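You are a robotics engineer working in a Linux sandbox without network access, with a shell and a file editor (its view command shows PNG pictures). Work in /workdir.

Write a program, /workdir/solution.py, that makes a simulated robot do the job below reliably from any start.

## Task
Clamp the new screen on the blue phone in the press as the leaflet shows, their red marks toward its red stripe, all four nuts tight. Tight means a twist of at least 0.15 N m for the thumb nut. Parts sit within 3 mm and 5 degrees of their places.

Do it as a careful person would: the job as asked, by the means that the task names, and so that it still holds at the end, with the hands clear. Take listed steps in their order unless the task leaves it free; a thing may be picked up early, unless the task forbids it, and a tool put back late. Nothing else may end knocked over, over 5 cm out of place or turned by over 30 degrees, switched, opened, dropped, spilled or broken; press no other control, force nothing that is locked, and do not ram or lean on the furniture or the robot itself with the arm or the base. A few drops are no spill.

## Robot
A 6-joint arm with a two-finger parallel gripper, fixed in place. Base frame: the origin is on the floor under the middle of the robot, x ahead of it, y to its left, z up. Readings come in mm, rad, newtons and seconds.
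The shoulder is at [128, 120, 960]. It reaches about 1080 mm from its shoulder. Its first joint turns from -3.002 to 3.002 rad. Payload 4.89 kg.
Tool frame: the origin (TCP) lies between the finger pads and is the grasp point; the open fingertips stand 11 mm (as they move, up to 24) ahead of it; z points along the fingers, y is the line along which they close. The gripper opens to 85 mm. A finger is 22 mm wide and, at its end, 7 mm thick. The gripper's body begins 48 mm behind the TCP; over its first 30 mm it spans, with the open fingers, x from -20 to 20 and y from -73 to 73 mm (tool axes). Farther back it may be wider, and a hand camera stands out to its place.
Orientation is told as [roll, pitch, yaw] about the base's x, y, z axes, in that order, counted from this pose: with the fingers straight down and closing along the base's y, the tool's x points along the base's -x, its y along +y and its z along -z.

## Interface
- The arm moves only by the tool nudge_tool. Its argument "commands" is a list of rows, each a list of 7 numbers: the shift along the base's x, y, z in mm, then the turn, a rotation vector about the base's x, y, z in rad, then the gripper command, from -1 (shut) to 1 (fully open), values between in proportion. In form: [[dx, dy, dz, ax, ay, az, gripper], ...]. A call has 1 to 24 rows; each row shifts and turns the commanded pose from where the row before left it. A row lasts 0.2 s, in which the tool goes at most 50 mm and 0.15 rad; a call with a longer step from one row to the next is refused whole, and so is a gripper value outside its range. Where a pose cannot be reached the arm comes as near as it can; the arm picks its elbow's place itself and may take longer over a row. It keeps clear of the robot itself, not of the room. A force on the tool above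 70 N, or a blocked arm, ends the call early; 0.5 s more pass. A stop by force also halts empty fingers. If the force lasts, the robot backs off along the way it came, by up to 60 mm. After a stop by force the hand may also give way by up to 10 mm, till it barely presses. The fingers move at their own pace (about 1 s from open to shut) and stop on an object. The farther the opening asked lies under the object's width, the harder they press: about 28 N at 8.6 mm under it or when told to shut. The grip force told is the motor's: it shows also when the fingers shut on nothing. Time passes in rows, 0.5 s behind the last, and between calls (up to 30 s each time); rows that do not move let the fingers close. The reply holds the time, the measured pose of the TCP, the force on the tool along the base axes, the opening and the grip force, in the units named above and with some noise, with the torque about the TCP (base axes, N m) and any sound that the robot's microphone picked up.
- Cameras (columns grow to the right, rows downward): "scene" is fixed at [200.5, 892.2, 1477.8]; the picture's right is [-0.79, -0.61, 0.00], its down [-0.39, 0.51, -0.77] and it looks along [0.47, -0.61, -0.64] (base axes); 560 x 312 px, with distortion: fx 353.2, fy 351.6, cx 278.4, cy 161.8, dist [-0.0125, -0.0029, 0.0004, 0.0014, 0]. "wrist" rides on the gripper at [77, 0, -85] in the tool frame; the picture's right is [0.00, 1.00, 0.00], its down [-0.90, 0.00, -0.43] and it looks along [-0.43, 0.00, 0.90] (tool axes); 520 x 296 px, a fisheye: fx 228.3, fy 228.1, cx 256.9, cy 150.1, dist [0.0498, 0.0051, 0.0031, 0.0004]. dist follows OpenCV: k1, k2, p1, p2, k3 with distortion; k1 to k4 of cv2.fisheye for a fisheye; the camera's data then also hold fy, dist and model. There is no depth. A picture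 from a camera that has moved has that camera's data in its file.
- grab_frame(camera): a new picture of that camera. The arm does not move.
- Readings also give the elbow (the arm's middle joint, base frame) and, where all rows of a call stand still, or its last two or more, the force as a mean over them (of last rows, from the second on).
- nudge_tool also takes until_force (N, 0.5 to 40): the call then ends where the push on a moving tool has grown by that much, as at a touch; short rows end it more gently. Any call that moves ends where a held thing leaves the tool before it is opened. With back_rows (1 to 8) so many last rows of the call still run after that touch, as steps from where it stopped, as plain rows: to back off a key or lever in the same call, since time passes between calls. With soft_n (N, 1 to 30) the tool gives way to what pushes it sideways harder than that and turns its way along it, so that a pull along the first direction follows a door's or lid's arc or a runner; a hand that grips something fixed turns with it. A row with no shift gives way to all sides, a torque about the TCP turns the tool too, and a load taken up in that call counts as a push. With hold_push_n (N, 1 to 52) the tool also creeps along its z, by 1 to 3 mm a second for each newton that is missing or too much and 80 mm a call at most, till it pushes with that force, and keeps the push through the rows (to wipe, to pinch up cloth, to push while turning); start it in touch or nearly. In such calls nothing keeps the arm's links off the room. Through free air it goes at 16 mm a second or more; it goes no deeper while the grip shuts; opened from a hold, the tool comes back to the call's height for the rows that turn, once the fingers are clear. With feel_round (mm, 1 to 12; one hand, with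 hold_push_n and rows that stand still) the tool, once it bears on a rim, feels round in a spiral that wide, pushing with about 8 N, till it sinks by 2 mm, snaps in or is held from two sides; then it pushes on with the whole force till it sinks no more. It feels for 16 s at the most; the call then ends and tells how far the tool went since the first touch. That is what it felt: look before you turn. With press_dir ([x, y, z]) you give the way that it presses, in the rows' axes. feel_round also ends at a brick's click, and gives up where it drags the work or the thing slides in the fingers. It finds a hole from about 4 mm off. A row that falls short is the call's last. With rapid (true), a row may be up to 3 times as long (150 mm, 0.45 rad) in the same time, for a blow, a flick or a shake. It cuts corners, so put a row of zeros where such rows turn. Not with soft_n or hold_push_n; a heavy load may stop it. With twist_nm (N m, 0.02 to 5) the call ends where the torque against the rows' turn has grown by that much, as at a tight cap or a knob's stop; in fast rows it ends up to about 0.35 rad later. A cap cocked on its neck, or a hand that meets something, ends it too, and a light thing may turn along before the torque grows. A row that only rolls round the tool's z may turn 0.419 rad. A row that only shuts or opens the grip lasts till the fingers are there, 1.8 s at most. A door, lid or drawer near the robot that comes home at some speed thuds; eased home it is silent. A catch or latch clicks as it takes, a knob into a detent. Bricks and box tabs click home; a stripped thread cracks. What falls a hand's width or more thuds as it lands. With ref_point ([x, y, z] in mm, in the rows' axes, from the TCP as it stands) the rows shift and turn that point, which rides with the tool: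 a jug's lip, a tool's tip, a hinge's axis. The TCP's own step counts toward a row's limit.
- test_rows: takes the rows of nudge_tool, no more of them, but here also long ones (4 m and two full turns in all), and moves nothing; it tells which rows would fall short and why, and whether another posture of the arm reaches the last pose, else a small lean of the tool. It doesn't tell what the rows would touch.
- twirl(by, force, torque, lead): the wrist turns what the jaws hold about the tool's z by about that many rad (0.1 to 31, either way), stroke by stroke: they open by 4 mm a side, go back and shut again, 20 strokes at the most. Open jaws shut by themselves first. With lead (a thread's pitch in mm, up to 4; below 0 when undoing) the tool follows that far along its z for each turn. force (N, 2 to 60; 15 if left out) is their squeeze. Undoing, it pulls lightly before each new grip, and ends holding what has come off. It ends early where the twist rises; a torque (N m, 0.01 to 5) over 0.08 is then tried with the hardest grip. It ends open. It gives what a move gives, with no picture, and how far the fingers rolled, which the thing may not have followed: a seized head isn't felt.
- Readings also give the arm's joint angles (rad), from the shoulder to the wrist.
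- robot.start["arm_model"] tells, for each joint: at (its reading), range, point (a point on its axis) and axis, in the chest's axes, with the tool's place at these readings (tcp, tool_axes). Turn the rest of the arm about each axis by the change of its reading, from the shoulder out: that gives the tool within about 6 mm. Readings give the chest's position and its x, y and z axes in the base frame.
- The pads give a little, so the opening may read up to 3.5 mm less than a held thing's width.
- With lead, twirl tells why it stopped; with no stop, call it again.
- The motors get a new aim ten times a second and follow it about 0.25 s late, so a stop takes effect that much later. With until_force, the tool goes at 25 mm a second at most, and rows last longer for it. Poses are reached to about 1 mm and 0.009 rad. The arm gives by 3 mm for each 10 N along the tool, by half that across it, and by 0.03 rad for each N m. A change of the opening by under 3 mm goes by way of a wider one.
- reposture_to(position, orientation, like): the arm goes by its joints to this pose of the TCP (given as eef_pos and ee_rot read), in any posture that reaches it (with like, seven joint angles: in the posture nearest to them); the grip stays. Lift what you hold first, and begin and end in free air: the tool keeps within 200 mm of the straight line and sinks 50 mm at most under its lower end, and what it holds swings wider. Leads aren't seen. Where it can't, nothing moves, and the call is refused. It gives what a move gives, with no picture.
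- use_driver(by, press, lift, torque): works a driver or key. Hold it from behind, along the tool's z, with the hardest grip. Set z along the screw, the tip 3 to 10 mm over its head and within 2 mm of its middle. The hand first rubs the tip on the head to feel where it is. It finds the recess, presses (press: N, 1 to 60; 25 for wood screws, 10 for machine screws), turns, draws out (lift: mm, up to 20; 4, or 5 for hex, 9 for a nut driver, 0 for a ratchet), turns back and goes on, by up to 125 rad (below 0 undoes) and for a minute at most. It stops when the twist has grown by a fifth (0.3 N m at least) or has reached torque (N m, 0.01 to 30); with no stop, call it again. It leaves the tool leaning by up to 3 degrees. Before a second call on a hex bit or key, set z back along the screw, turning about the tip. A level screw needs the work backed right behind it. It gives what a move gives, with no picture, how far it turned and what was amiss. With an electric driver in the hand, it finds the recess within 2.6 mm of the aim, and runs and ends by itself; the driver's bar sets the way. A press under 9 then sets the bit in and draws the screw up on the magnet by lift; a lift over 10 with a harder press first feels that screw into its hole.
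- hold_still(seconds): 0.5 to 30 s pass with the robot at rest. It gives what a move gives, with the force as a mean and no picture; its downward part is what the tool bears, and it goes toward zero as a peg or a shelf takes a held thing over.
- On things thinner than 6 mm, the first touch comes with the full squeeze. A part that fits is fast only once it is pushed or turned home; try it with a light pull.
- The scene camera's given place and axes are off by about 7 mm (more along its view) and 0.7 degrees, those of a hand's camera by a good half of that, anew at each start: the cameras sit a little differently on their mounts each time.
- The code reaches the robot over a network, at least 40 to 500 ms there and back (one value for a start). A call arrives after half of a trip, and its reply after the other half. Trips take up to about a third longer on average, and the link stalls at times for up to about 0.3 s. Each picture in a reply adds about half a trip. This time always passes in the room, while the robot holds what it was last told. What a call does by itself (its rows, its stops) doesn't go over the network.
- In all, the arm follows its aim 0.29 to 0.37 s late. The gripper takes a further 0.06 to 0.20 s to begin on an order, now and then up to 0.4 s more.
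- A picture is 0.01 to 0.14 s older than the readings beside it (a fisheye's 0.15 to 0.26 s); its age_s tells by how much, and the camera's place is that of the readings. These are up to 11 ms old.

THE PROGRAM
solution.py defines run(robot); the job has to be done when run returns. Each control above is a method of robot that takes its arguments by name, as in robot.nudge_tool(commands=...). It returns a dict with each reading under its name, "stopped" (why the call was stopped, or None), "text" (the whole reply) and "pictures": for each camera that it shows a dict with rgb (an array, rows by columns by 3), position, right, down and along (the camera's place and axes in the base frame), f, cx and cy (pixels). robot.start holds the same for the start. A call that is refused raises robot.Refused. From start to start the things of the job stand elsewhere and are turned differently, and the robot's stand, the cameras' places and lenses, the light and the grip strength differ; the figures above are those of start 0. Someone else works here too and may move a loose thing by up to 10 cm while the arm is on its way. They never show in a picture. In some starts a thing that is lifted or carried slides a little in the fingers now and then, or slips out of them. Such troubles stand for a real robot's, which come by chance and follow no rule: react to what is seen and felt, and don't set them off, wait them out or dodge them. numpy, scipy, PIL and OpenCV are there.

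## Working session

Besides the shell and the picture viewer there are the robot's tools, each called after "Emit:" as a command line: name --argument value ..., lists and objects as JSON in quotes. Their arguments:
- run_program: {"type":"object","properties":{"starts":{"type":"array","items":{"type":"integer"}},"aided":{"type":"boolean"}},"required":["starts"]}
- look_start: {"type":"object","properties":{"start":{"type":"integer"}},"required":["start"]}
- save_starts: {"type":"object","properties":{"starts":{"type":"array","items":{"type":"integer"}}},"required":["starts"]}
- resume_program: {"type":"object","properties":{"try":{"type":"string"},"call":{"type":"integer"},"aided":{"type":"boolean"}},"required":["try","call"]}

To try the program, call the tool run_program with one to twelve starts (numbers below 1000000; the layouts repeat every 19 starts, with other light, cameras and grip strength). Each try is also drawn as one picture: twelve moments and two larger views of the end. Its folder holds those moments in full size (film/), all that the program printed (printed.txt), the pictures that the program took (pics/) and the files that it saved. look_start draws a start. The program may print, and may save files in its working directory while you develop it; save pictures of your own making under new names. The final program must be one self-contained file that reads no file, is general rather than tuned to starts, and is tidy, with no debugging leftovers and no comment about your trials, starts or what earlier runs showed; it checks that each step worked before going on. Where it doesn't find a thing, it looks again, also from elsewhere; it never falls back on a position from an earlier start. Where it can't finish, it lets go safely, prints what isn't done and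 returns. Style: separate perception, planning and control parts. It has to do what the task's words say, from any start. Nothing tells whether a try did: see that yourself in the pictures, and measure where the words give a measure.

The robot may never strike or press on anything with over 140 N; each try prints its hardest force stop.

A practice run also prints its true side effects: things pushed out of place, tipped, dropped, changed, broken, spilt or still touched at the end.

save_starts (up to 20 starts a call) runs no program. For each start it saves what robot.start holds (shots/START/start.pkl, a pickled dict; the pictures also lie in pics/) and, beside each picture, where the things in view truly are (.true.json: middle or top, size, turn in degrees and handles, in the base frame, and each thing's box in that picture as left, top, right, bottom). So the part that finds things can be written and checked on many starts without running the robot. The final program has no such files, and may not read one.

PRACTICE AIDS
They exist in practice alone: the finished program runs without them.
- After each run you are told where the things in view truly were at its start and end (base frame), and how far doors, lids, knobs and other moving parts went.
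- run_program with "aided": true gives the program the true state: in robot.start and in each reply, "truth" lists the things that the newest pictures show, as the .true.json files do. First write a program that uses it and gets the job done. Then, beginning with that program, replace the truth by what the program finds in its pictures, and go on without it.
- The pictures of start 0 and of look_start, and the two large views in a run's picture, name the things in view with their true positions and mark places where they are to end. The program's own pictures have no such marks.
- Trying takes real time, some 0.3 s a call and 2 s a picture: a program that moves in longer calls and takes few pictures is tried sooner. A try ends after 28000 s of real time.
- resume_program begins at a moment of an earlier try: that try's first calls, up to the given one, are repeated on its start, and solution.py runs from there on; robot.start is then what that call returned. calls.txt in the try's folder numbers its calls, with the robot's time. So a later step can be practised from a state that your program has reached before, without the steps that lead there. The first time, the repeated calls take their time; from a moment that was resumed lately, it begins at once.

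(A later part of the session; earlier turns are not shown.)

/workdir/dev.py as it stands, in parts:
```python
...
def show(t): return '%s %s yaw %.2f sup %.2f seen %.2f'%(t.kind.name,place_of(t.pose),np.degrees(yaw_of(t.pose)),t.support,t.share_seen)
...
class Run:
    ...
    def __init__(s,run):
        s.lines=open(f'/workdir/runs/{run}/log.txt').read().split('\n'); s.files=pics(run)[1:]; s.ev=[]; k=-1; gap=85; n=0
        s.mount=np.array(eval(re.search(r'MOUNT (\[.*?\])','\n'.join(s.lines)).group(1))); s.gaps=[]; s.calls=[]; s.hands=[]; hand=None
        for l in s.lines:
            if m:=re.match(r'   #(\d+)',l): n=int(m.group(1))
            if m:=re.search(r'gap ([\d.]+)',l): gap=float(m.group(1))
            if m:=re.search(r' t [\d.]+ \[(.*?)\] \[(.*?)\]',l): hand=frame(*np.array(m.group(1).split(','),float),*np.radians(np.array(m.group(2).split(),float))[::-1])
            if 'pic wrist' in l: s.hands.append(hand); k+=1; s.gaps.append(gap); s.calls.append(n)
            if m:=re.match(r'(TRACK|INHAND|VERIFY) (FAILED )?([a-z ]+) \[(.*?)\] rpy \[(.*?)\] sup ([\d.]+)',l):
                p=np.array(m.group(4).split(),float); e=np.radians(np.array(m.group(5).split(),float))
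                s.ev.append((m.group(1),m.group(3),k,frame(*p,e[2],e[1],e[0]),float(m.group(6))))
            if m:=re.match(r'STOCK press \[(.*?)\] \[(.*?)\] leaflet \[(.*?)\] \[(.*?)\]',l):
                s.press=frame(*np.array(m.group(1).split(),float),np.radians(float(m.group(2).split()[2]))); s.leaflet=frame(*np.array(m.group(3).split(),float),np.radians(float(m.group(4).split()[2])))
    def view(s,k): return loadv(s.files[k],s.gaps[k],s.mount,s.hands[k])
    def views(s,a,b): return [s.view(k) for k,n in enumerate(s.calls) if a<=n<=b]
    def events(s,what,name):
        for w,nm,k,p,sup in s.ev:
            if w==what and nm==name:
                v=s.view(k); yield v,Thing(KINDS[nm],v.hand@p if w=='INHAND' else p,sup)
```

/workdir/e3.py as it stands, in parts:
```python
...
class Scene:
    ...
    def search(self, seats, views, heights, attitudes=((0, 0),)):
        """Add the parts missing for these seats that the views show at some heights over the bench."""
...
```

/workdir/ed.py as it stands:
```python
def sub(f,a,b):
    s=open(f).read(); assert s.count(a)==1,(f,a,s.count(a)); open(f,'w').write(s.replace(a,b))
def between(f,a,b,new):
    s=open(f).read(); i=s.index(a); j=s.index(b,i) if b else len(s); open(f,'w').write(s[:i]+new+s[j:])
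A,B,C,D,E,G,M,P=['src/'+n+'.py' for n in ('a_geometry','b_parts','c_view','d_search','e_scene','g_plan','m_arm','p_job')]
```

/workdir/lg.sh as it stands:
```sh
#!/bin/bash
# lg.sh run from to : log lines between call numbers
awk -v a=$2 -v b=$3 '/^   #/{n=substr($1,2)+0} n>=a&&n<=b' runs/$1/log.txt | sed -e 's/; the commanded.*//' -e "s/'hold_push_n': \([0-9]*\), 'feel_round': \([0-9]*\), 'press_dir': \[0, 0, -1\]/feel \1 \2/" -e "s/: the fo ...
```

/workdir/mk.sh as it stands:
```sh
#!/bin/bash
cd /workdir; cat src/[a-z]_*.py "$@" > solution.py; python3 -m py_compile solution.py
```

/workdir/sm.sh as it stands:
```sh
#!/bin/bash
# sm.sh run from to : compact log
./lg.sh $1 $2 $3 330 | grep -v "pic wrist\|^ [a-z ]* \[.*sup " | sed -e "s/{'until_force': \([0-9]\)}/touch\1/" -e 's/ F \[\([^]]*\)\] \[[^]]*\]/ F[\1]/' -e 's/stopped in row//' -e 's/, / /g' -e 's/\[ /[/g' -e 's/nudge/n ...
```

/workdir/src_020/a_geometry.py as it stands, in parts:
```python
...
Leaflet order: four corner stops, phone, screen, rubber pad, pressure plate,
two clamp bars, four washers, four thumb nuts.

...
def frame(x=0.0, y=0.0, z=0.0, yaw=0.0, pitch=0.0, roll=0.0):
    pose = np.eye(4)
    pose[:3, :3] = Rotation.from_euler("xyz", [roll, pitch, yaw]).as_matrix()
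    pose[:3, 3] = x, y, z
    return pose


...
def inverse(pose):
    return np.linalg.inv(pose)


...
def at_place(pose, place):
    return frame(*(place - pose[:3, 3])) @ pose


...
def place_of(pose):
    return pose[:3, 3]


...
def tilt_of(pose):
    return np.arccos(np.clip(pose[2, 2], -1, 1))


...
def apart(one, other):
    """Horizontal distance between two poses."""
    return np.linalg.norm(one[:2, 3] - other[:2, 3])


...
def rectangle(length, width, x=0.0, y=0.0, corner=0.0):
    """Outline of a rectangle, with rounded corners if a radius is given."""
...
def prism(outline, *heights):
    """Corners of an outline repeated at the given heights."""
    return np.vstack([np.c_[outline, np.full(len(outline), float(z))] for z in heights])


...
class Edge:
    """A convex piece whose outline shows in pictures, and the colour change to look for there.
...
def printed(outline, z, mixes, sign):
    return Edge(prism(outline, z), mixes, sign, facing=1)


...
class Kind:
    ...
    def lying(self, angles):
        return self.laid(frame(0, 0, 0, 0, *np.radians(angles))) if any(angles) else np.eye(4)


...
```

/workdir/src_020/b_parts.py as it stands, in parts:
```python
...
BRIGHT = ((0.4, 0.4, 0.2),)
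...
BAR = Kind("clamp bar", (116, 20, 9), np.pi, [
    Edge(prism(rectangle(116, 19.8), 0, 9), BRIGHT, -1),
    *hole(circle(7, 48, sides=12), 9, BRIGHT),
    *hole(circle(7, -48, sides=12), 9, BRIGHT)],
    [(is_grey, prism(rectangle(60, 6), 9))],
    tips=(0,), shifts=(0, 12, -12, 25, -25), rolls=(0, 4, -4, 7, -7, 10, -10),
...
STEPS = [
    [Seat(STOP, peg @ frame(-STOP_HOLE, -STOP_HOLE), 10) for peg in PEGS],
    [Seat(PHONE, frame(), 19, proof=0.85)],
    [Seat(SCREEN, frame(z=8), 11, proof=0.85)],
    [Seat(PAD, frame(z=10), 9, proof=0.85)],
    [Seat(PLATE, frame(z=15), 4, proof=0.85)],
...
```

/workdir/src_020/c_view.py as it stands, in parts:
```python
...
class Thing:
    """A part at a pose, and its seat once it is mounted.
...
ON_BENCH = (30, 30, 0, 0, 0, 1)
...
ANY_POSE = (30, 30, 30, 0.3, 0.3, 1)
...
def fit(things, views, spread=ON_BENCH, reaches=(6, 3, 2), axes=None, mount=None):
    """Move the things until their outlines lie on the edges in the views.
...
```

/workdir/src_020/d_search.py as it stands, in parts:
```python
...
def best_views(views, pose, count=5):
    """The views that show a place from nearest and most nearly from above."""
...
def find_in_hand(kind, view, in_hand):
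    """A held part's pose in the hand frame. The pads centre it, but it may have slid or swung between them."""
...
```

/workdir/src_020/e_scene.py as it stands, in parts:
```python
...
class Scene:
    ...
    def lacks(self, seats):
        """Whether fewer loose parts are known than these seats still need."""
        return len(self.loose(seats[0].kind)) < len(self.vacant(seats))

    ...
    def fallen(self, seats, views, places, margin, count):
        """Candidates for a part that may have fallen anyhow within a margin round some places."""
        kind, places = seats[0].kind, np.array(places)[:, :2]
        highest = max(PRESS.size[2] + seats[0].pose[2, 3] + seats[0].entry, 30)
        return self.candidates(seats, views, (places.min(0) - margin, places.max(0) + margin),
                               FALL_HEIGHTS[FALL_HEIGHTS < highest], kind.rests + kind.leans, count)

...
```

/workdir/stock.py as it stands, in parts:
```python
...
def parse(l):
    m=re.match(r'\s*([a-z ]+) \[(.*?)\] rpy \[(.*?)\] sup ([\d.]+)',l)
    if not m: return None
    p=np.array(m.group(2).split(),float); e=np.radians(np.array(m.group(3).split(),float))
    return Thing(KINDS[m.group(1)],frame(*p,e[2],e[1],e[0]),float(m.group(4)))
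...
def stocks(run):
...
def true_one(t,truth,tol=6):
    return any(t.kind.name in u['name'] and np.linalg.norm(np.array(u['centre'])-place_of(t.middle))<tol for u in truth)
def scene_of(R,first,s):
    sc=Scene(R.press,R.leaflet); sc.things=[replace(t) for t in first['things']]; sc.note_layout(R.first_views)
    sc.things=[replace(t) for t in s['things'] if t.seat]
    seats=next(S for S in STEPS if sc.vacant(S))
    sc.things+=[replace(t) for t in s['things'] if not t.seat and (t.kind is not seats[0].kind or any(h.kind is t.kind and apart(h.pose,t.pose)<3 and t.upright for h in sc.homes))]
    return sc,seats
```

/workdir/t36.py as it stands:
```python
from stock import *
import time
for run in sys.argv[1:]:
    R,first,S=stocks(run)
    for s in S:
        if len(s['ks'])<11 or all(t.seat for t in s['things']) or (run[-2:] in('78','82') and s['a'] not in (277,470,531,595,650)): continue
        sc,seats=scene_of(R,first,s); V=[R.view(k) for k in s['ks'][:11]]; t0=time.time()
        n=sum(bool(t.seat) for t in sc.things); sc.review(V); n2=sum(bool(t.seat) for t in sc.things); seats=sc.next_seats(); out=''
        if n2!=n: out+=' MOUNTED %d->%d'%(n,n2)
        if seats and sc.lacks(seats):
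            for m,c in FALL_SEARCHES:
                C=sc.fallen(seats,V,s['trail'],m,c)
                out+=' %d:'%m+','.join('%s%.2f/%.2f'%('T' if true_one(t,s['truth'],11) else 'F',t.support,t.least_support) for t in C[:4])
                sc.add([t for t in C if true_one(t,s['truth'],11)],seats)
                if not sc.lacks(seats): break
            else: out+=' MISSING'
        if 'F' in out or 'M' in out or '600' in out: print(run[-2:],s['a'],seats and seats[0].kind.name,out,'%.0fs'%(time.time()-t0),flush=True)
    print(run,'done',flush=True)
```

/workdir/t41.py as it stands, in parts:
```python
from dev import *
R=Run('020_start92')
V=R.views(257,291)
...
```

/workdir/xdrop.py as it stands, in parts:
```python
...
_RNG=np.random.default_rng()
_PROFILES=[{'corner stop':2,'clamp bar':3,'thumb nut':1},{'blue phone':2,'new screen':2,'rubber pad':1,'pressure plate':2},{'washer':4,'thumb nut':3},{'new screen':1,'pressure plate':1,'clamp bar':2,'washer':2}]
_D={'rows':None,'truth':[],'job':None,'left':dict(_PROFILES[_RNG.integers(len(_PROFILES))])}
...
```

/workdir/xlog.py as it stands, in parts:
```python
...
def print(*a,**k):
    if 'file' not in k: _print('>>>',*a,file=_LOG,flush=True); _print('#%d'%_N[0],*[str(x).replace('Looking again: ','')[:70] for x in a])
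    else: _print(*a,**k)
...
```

View /workdir/v/a.png

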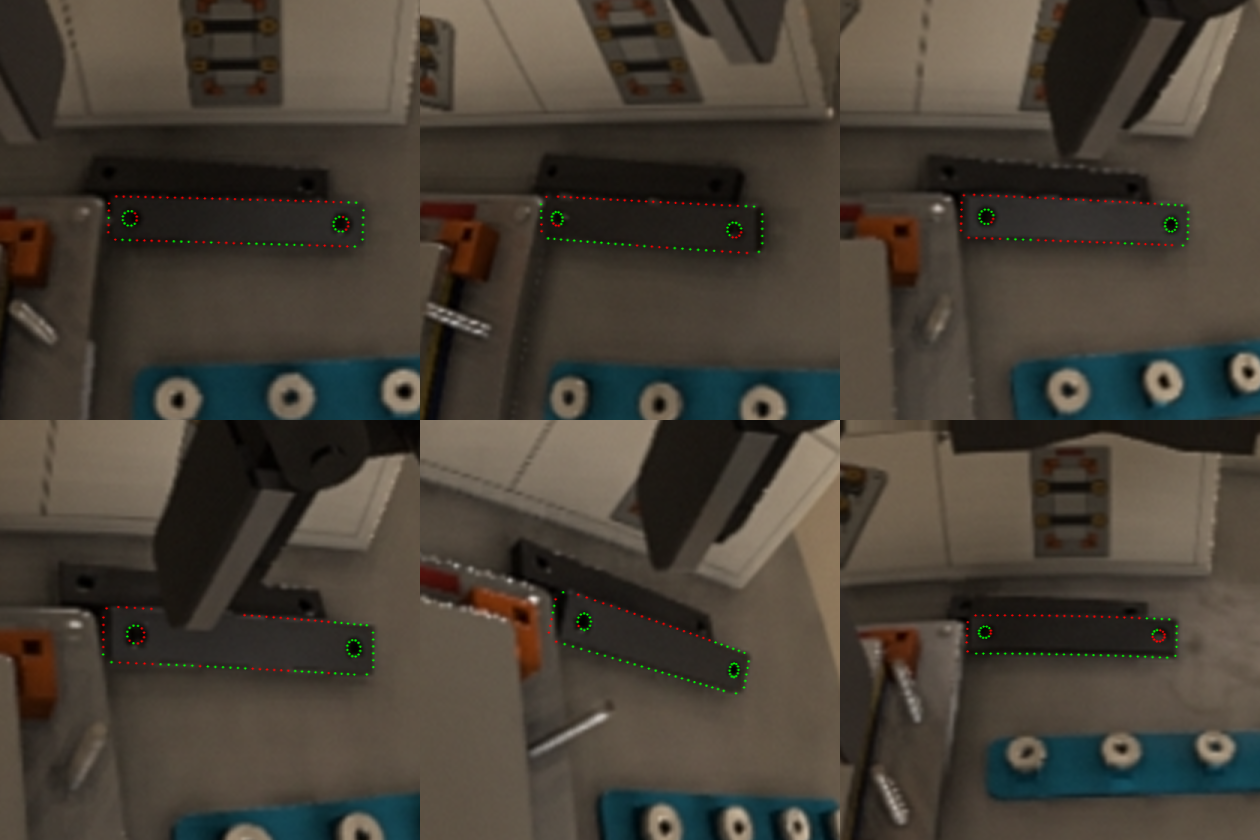

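```bash
cd /workdir; cat > t42.py <<'E'
from dev import *
body=prism(rectangle(116, 19.8), 0, 9); holes=BAR.edges[1:]
VAR={'now':BAR,'free':replace(BAR,edges=[Edge(body,BRIGHT,0),*holes]),
     'free+top':replace(BAR,edges=[Edge(body,BRIGHT,0),printed(rectangle(116,19.8),9,BRIGHT,0),*holes])}
res={(k,w):[] for k in VAR for w in ('TRACK','VERIFY','INHAND')}
rng=np.random.default_rng(0)
for run in sorted(glob.glob('runs/020_*')+glob.glob('runs/017_*')):
    R=Run(run[5:])
    homes=[t for t in (l for l in R.lines[:200] if l.startswith('   clamp bar'))]
    H=[np.array(re.search(r'\[(.*?)\]',l).group(1).split(),float) for l in homes]
    for w in ('TRACK','VERIFY','INHAND'):
        for v,t in R.events(w,'clamp bar'):
            for k,K in VAR.items():
                if w=='INHAND':
                    ih=inverse(v.hand)@t.pose; s=find_in_hand(K,v,ih); d=place_of(s.pose)-place_of(ih); d=d[[0,2]]
                else:
                    if w=='TRACK':
                        h=min(H,key=lambda h:np.linalg.norm(h-place_of(t.pose)))
                        if np.linalg.norm(h-place_of(t.pose))>3: continue
                        ref=at_place(t.pose,h)
                    else: ref=at_place(t.pose,place_of(min((R.press@s.pose for s in STEPS[5]),key=lambda p:apart(p,t.pose))))
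                    s=Thing(K,ref); fit([s],[v],ON_BENCH,(6,3,2),axes=np.eye(4)); d=(place_of(s.pose)-place_of(ref))[:2]
                res[k,w].append([*d,s.support*10,s.least_support*10])
for k,a in res.items():
    a=np.array(a); print(k,len(a),'mean',a.mean(0),'sd',a.std(0),'min',a.min(0),'max',a.max(0)[:2])
R=Run('020_start92'); V=R.views(257,291)
for k,K in VAR.items():
    p=frame(858,228,740.05,np.radians(90))@BAR.lying((0,-30)); t=Thing(K,p); fit([t],best_views(V,p),ANY_POSE,(8,5,3,2)); print(k,show(t),t.least_support,np.degrees(tilt_of(t.pose)))
E
OMP_NUM_THREADS=1 python3 t42.py
```

```text
('now', 'TRACK') 50 mean [-0.15  0.25  8.12  7.58] sd [0.63 0.33 1.19 1.48] min [-2.1  -0.55  5.32  4.27] max [1.83 0.92]
('now', 'VERIFY') 47 mean [-0.15 -0.28  7.51  5.88] sd [0.6  0.82 0.45 1.02] min [-1.91 -1.54  5.35  1.65] max [0.85 2.62]
('now', 'INHAND') 47 mean [0.02 0.09 8.69 8.38] sd [0.38 0.45 0.33 0.49] min [-0.61 -2.4   7.76  6.13] max [2.2  0.99]
('free', 'TRACK') 50 mean [-0.12  0.23  8.49  8.09] sd [0.63 0.32 1.02 1.22] min [-2.13 -0.55  5.95  5.69] max [1.78 0.91]
('free', 'VERIFY') 47 mean [-0.15 -0.28  7.73  6.03] sd [0.6  0.83 0.42 0.84] min [-1.92 -1.54  5.43  1.96] max [0.85 2.72]
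('free', 'INHAND') 47 mean [0.   0.1  8.77 8.52] sd [0.4  0.48 0.33 0.46] min [-0.84 -2.69  7.73  6.7 ] max [2.24 0.97]
('free+top', 'TRACK') 50 mean [-0.12  0.18  8.14  7.39] sd [0.63 0.2  1.02 0.88] min [-2.15 -0.28  5.69  5.28] max [1.78 0.66]
('free+top', 'VERIFY') 47 mean [-0.15 -0.27  8.02  5.41] sd [0.6  0.55 0.41 0.87] min [-1.93 -1.39  5.75  2.53] max [0.85 1.41]
('free+top', 'INHAND') 47 mean [-0.02 -0.25  8.33  7.34] sd [0.28 0.47 0.46 1.04] min [-0.85 -1.92  7.27  4.99] max [0.69 0.6 ]
now clamp bar [859.15 227.91 745.39] yaw 88.44 sup 0.53 seen 1.00 0.46218931592835694 27.43793102140098
free clamp bar [859.54 227.84 745.42] yaw 88.32 sup 0.80 seen 1.00 0.7897147375261077 29.815762342634617
free+top clamp bar [859.44 227.81 745.32] yaw 88.37 sup 0.77 seen 1.00 0.7639037917799847 29.291926310371302
```

```bash
cd /workdir; cat > t43.py <<'E'
from stock import *
import time
body=prism(rectangle(116, 19.8), 0, 9); holes=BAR.edges[1:]
VAR={'now':list(BAR.edges),'free':[Edge(body,BRIGHT,0),*holes],'top':[Edge(body,BRIGHT,0),printed(rectangle(116,19.8),9,BRIGHT,0),*holes]}
for run in sys.argv[1:]:
    R,first,S=stocks(run); n=0
    for s in S:
        if len(s['ks'])<11 or all(t.seat for t in s['things']): continue
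        sc,seats=scene_of(R,first,s)
        if seats[0].kind is not BAR or not sc.lacks(seats) or n>2: continue
        n+=1; V=[R.view(k) for k in s['ks'][:11]]; out=''
        for name,e in VAR.items():
            BAR.edges=e
            C=sc.fallen(seats,V,s['trail'],600,200)
            out+=' | %s '%name+','.join('%s%.2f/%.2f'%('T' if true_one(t,s['truth'],11) else 'F',t.support,t.least_support) for t in C[:4])
        print(run[-2:],s['a'],out,flush=True)
E
export OMP_NUM_THREADS=1 OPENBLAS_NUM_THREADS=1; grep -c "DROP clamp" runs/019_*/log.txt | tr '\n' ' '
(timeout 560 python3 t43.py 020_start92 019_start73 019_start74 019_start75 019_start76 019_start77 019_start78 > o1.txt 2>&1 &) ; timeout 560 python3 t43.py 019_start79 019_start80 019_start81 019_start82 019_start83 019_start84 > o2.txt 2>&1; cat o1.txt o2.txt
```

```text
runs/019_start73/log.txt:0 runs/019_start74/log.txt:0 runs/019_start75/log.txt:0 runs/019_start76/log.txt:0 runs/019_start77/log.txt:3 runs/019_start78/log.txt:0 runs/019_start79/log.txt:0 runs/019_start80/log.txt:0 runs/019_start81/log.txt:0 runs/019_start82/log.txt:0 runs/019_start83/log.txt:3 runs/019_start84/log.txt:0 92 254  | now  | free F0.79/0.79 | top F0.77/0.76
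83 511  | now T1.00/0.99 | free T1.00/0.99 | top T0.99/0.95
83 952 thumb nut  110:T0.90/0.89,F0.87/0.85 600:F0.87/0.84 MISSING 137s
019_start83 done
75 137 corner stop  110: 600:T0.92/0.91 387s
75 412 washer  110:T0.87/0.85,F0.67/0.56 47s
```

```bash
cd /workdir; pkill -f t36.py; sleep 120; cat o1.txt; ps aux | grep "t4[0-9].py" | wc -l; ./sm.sh 020_start91 270 282 200 | grep -v "^ #[0-9]* n[0-9]* t "; ./sm.sh 020_start89 160 260 200 | grep -v "^ #[0-9]* n[0-9]* t \|SETTLE" | head -20
```

```text
92 254  | now  | free F0.79/0.79 | top F0.77/0.76
0
INHAND pressure plate [-0.27 0 -21.52] rpy [0 -6.59 179.96] sup 0.93/0.85 seen 0.85 d [-0.11 0 0.21] [0. -0.41 -0.04]
SETTLE [666.02 404.58 794.9 ] [0 -6.59 0.09]
 #274 n5 touch4 t 443.8 [665.5 404.1 788.5] [0.17 -6.82 0.11] F[-0.1 -0.4 0.4] gap 57.9 41.7 STOP  5 FORCE
INSERT True pressure plate miss [-0.43 -0.41 0.6 ] [-0.18 0.23 -179.95]
VERIFY pressure plate [668.2 403.87 766.5 ] rpy [0. 0 0.03] sup 0.82/0.70 seen 1.00 moved [-0.02 -0.7 0 ] -0.0
>>> Looking again: the pressure plate doesn't show clearly in its seat
 #160 n4 touch6 t 294.4 [660.9 428.1 779.9] [-0.11 0.29 4.13] F[0.3 -0.5 0.2] gap 66.0 0.0 
 #163 n4 touch4 t 298.8 [661.3 428.6 771.7] [0.17 0.11 3.72] F[0.0 -0.1 -0.5] gap 66.0 0.0 
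 #165 n3 {'until_force': 20} t 302.1 [660.6 428.8 787.1] [0.17 0.11 3.72] F[-0.5 0.6 -1.3] gap 57.9 41.8 
>>> Looking again: the blue phone isn't in the fingers
FALLEN 110 blue phone [661.59 429.25 751.83] rpy [0. 0 3.86] sup 1.00/1.00r
FALLEN 15 blue phone [661.73 429.34 751.83] rpy [0. 0 3.81] sup 0.99/0.99r
STOCK press [767.48 305.43 751.83] [0. 0 0.02] leaflet [908.48 305.48 739.83] [0. 0 -0.27]
PLAN ('blue phone [661.73 429.34 751.83] rpy [0. 0 3.81] sup 0.99/0.99 seen 1.00' 'grasp' ([7.61 0  21.48]) ([0.  -13.  3.81]) 'w' 58 'cost 25' 'seat' ([0. 0 0.]))
TRACK blue phone [661.99 429.39 751.83] rpy [0. 0 3.71] sup 1.00/1.00 seen 1.00 moved [0.27 0.06 0 ] -0.1
 #220 n4 touch6 t 453.0 [668.6 428.8 779.4] [0.29 -13.06 3.72] F[-0.1 -0.2 -0.4] gap 66.1 0.0 
 #227 n4 touch4 t 462.7 [669.7 430.0 774.0] [0.29 -13.01 3.72] F[-0.2 0.5 0.1] gap 66.1 0.0 
 #229 n3 {'until_force': 20} t 466.3 [669.7 430.0 789.4] [0.29 -13.12 3.72] F[-0.5 0.2 -1.4] gap 57.9 41.9 
INHAND blue phone [-12.87 0 -19.09] rpy [0. 13.23 0.29] sup 1.00/1.00 seen 0.96 d [-0.62 0 0.87] [0. 0.23 0.29]
 #237 n13 touch4 t 480.8 [775.9 305.0 774.0] [0.23 -13.06 -0.52] F[0.0 0.7 0.6] gap 57.9 41.8 STOP  13 FORCE
INSERT True blue phone miss [0.2 -0.28 0.67] [0.16 0.16 -0.2 ]
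VERIFY blue phone [767.89 305.55 751.83] rpy [0. 0 -0.23] sup 1.00/1.00 seen 1.00 moved [0.41 0.12 0 ] -0.2
PLAN ('new screen [655.04 520.26 751.83] rpy [0. 0 3.86] sup 0.87/0.79 seen 1.00' 'grasp' ([0.  0  16.01]) ([0.  0  3.86]) 'w' 58 'cost 0' 'seat' ([0. 0 8.]))
TRACK new screen [655.5 520.46 751.83] rpy [0. 0 3.81] sup 0.96/0.91 seen 1.00 moved [0.46 0.2 0 ] -0.0
 #247 n4 touch6 t 496.0 [655.1 521.1 774.3] [-0.4 0 4.01] F[-0.3 0.3 -0.3] gap 65.9 0.0 
 #253 n4 touch4 t 504.5 [655.9 520.3 767.4] [0. 0.23 3.9 ] F[0.1 0.4 0.1] gap 65.9 0.1 
```

```bash
cd /workdir; python3 - <<'E'
from ed import *
sub(B,"""    Edge(prism(rectangle(116, 19.8), 0, 9), BRIGHT, -1),
""","""    printed(rectangle(116, 19.8), 9, BRIGHT, 0),
    Edge(prism(rectangle(116, 19.8), 0, 9), BRIGHT),
""")
sub('xdrop.py',"_PROFILES=[","_PROFILES=[{'corner stop':4,'thumb nut':2},")
E
grep -n "edges\[" src/*.py; export OMP_NUM_THREADS=1 OPENBLAS_NUM_THREADS=1; (timeout 500 python3 t21.py 020_start85 020_start88 020_start92 > o1.txt 2>&1 &); timeout 500 python3 t21.py 020_start93 020_start94 020_start96 2>&1 | cut -c1-250; sleep 20; cut -c1-250 o1.txt
```

```text
src/d_search.py:220:        kind, sags, swings = replace(kind, edges=kind.edges[:1]), (0,), (0,)
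020_start93 19 press [-3.9 -2.5  0.3] phone 0.78 18 18 4+54s nonresting [] minsup 0.75
020_start94 19 press [-5.   3.2 -5.2] phone 0.75 18 18 3+52s nonresting [] minsup 0.85
020_start96 19 press [ 1.7 -3.6  5.3] phone 0.72 18 18 3+53s nonresting [] minsup 0.86
020_start85 19 press [ 4.3  2.7 -5.7] phone 0.72 18 18 4+57s nonresting [] minsup 0.87
020_start88 19 press [ 1.1  2.4 -3.6] phone 0.73 18 18 3+52s nonresting [] minsup 0.80
020_start92 19 press [-2.8 -3.1 -2.3] phone 0.80 18 18 3+50s nonresting [] minsup 0.81
```

```bash
cd /workdir; ./mk.sh xlog.py xdrop.py; python3 -c "import ast;ast.parse(open('solution.py').read())"; rm -rf src_021; cp -r src src_021
```

```text
(no output)
```

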